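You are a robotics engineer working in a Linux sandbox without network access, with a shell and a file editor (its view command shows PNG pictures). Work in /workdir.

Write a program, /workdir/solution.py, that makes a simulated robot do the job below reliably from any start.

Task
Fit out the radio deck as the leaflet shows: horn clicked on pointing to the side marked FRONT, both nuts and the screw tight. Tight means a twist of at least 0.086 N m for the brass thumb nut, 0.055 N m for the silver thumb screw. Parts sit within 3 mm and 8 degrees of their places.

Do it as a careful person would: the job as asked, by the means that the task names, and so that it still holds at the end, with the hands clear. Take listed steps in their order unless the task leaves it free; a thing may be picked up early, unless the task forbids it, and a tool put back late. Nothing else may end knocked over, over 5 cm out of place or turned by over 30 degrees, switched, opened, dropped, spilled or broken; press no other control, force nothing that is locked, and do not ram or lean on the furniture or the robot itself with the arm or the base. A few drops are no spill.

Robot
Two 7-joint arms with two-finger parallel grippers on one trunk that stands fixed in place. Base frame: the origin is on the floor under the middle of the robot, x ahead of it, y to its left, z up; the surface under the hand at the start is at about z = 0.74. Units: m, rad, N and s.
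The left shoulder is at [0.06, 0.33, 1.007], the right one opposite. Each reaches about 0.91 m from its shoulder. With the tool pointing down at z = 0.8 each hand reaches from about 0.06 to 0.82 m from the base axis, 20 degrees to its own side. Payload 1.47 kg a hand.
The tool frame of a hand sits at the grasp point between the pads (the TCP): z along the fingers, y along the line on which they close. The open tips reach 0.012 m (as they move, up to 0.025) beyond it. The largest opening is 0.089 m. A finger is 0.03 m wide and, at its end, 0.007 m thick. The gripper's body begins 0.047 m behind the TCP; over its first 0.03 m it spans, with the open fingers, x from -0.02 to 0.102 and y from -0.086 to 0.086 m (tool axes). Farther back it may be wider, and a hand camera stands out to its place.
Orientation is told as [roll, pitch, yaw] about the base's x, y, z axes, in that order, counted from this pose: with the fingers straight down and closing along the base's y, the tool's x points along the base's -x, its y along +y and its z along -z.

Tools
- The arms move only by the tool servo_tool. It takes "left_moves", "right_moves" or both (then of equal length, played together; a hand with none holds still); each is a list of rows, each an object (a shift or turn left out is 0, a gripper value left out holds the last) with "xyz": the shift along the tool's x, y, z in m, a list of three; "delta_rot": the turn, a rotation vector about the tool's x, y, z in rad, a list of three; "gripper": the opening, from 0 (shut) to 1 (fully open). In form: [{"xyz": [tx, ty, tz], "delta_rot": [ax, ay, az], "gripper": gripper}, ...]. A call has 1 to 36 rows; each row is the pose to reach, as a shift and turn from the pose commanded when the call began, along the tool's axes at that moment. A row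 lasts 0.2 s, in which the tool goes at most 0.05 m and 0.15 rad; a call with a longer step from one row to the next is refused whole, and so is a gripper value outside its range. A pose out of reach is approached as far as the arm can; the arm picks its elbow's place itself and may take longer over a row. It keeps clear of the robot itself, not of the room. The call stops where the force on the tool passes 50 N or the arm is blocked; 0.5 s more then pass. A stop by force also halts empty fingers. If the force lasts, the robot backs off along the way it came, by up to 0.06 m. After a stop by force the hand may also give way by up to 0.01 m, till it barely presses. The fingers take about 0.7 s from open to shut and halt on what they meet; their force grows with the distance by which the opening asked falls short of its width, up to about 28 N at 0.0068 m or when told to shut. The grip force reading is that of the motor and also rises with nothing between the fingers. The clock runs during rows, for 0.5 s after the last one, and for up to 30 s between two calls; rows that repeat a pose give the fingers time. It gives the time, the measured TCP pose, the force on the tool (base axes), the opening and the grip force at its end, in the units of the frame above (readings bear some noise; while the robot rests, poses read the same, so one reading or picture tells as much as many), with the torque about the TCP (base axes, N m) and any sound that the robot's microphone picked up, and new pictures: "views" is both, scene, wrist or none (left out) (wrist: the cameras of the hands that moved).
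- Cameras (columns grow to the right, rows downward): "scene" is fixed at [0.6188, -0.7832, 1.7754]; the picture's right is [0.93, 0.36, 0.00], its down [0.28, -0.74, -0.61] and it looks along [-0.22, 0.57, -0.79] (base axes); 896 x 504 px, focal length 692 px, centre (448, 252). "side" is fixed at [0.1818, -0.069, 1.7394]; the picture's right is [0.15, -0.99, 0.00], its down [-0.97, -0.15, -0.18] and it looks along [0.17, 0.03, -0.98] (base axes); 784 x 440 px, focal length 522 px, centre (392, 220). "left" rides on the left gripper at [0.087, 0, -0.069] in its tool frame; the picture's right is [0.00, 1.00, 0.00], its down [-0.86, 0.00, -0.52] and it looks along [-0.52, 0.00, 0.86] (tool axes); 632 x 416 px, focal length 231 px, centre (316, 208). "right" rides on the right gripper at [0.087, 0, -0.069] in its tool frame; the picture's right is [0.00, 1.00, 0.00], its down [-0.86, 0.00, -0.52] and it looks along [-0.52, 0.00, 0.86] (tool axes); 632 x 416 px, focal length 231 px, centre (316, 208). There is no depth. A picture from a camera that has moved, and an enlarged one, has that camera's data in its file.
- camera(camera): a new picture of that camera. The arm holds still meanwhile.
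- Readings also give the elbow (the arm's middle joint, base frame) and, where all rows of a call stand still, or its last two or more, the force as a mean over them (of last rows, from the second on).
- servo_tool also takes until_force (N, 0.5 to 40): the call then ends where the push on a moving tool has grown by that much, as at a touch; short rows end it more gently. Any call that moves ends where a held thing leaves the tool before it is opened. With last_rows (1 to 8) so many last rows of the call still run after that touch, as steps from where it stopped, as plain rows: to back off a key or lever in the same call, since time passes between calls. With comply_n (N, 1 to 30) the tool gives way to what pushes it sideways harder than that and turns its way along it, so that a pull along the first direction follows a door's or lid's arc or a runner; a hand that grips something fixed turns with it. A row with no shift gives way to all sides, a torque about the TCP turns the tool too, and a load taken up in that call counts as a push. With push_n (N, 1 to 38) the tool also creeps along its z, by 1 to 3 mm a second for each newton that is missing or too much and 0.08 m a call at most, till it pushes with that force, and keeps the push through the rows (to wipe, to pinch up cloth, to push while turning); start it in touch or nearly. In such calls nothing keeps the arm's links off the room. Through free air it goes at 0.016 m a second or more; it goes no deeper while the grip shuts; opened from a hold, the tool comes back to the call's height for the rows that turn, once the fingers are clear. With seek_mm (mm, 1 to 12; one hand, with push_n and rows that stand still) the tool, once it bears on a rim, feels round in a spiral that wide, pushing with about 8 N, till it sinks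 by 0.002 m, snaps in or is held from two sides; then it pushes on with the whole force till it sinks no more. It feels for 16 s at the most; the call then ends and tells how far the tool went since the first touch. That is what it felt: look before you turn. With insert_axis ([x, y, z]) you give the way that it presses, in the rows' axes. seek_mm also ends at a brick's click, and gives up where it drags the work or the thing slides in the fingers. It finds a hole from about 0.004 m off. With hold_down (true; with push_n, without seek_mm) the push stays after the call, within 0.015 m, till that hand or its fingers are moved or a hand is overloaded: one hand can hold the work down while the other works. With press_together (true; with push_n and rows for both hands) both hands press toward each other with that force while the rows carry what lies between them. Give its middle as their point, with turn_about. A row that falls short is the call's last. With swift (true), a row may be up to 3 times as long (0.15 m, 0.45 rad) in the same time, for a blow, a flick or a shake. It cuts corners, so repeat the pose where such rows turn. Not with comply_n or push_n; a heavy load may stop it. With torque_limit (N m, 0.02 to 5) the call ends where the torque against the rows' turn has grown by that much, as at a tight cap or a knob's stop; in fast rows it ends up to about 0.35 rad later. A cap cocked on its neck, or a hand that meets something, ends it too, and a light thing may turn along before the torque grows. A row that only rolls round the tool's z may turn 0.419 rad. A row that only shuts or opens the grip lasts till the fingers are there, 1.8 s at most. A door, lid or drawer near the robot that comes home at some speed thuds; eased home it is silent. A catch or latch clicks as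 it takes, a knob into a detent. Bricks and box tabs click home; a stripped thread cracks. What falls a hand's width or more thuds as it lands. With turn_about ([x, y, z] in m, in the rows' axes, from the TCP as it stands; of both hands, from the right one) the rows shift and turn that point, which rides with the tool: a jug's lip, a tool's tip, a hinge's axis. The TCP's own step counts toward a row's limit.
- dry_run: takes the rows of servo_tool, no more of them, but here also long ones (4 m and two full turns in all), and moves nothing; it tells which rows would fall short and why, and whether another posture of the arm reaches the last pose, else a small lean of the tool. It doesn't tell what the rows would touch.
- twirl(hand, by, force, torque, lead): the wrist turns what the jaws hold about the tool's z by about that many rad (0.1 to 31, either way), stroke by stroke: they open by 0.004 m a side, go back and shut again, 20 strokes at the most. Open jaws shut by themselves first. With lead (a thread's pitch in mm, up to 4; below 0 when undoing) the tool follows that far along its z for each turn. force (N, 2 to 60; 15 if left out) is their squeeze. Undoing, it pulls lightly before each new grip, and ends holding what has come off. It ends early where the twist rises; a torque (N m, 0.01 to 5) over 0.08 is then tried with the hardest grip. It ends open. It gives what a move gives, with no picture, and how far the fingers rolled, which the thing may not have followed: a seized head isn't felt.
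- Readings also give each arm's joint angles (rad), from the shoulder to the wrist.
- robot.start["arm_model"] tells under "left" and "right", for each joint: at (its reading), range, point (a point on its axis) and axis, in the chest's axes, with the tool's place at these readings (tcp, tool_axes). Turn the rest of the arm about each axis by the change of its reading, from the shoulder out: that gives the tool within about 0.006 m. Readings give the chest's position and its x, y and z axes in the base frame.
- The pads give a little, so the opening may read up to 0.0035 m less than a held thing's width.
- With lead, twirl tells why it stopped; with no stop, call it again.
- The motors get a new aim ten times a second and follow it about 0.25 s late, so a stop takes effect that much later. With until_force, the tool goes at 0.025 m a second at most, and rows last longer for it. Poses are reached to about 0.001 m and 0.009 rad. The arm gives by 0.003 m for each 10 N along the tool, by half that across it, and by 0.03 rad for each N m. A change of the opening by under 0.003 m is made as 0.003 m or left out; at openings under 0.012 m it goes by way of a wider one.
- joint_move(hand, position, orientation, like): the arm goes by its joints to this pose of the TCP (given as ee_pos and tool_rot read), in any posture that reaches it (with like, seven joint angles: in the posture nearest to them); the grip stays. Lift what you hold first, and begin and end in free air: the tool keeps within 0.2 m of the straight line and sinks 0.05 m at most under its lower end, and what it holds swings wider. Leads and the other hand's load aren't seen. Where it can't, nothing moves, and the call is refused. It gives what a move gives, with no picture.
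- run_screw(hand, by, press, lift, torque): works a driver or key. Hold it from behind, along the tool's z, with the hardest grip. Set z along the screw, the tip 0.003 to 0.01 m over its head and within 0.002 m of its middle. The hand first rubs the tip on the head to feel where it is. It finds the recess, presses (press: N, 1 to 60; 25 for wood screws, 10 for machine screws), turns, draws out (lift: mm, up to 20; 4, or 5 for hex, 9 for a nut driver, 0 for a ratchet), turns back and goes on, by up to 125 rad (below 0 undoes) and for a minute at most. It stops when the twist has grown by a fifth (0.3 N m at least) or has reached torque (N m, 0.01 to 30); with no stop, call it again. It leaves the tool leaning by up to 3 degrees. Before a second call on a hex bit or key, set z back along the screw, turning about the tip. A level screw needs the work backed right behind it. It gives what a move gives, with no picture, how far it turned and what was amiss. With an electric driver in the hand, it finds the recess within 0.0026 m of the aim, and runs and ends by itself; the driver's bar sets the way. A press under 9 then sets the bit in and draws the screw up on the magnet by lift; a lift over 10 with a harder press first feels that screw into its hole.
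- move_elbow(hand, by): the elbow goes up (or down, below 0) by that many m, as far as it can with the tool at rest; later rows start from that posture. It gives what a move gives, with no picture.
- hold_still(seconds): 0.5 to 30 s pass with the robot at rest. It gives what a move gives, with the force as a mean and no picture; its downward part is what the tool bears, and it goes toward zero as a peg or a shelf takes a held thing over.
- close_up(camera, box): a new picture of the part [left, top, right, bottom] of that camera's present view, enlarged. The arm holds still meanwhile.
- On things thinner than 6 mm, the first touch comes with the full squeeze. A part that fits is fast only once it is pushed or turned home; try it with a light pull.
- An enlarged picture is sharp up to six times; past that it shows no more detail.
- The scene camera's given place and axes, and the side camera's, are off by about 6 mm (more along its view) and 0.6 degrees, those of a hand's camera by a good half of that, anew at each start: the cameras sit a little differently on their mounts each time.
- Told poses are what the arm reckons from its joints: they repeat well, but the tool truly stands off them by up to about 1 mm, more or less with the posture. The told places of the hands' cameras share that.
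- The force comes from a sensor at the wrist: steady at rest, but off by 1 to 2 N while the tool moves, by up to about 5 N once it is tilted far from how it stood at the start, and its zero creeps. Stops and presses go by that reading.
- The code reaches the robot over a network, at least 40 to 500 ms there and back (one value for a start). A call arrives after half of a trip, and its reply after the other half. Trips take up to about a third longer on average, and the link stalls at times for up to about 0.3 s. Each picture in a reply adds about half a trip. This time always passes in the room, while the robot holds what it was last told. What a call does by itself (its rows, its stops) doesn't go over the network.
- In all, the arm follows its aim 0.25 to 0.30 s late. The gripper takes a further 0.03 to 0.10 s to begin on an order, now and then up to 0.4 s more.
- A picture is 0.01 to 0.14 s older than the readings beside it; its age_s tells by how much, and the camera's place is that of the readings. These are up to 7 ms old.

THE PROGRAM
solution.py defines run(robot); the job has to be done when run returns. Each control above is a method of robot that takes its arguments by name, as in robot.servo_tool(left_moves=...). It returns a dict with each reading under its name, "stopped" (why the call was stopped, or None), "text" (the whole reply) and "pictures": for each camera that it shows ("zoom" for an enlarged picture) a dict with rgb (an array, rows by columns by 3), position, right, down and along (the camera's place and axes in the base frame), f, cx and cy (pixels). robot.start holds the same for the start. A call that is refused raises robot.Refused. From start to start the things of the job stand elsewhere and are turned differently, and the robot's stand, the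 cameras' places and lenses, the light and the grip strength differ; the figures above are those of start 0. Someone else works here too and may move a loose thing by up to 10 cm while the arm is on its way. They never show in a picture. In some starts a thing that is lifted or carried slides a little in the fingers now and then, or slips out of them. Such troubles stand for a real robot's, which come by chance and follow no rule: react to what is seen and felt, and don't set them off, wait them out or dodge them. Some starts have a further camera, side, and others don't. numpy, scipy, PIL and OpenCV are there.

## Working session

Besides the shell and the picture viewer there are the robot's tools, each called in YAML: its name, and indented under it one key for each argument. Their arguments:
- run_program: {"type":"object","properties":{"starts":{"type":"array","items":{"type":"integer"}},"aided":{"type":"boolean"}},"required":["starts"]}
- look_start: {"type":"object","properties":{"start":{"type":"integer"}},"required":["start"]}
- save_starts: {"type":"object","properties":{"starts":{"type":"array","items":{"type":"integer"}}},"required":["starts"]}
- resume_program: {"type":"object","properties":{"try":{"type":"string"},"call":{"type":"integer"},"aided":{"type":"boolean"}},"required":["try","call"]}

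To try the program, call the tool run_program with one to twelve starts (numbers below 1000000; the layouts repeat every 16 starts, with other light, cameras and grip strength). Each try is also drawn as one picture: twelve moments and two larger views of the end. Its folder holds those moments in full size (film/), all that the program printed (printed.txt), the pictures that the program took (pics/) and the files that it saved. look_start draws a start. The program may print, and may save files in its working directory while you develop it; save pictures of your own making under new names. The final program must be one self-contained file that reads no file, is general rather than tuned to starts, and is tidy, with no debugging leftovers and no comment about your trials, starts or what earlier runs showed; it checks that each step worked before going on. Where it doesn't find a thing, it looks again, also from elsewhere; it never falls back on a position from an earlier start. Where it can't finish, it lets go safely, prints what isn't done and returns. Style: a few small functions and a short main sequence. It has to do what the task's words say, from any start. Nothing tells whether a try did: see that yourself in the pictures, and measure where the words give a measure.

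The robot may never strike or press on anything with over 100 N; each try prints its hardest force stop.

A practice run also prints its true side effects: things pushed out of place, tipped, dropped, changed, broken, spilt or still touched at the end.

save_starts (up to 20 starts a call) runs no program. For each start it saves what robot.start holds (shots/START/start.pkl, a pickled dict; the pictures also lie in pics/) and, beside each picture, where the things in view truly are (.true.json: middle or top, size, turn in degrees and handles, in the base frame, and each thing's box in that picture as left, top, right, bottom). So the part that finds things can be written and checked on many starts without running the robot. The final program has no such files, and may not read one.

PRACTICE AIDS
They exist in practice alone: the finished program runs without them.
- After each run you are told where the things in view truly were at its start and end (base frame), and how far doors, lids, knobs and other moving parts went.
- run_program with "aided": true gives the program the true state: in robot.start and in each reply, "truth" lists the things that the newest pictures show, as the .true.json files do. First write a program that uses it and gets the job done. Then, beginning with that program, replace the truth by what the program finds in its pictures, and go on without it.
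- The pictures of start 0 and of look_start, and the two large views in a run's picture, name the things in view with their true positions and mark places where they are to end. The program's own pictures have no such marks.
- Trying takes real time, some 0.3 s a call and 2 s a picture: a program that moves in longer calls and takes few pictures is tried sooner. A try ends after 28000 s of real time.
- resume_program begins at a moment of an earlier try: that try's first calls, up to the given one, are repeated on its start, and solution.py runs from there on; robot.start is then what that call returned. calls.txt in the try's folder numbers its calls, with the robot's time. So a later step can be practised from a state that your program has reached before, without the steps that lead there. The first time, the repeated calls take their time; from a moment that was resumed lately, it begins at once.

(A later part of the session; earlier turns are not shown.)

View /workdir/runs/055_start109/film.png

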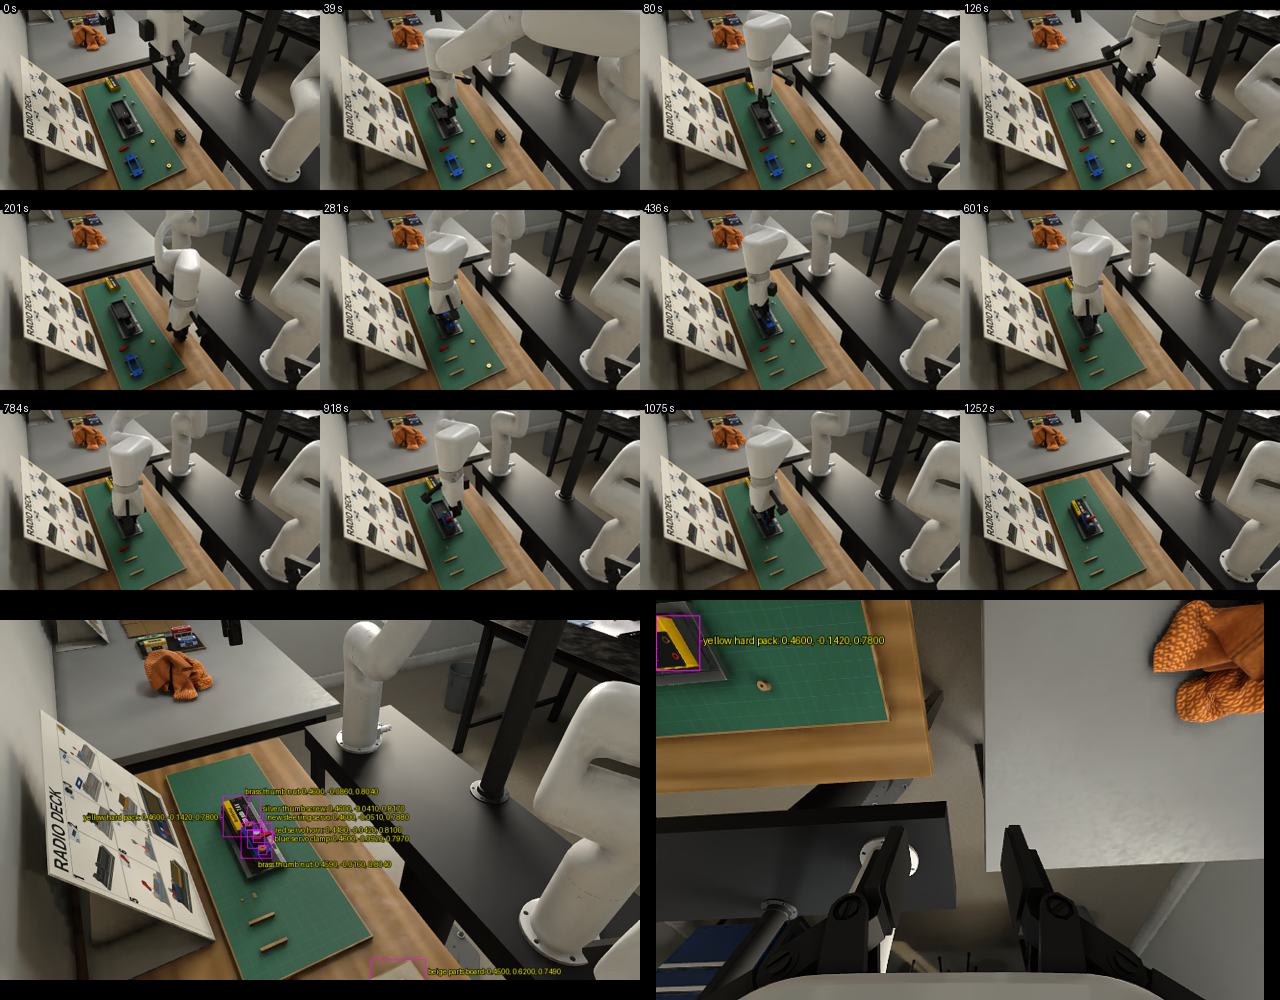

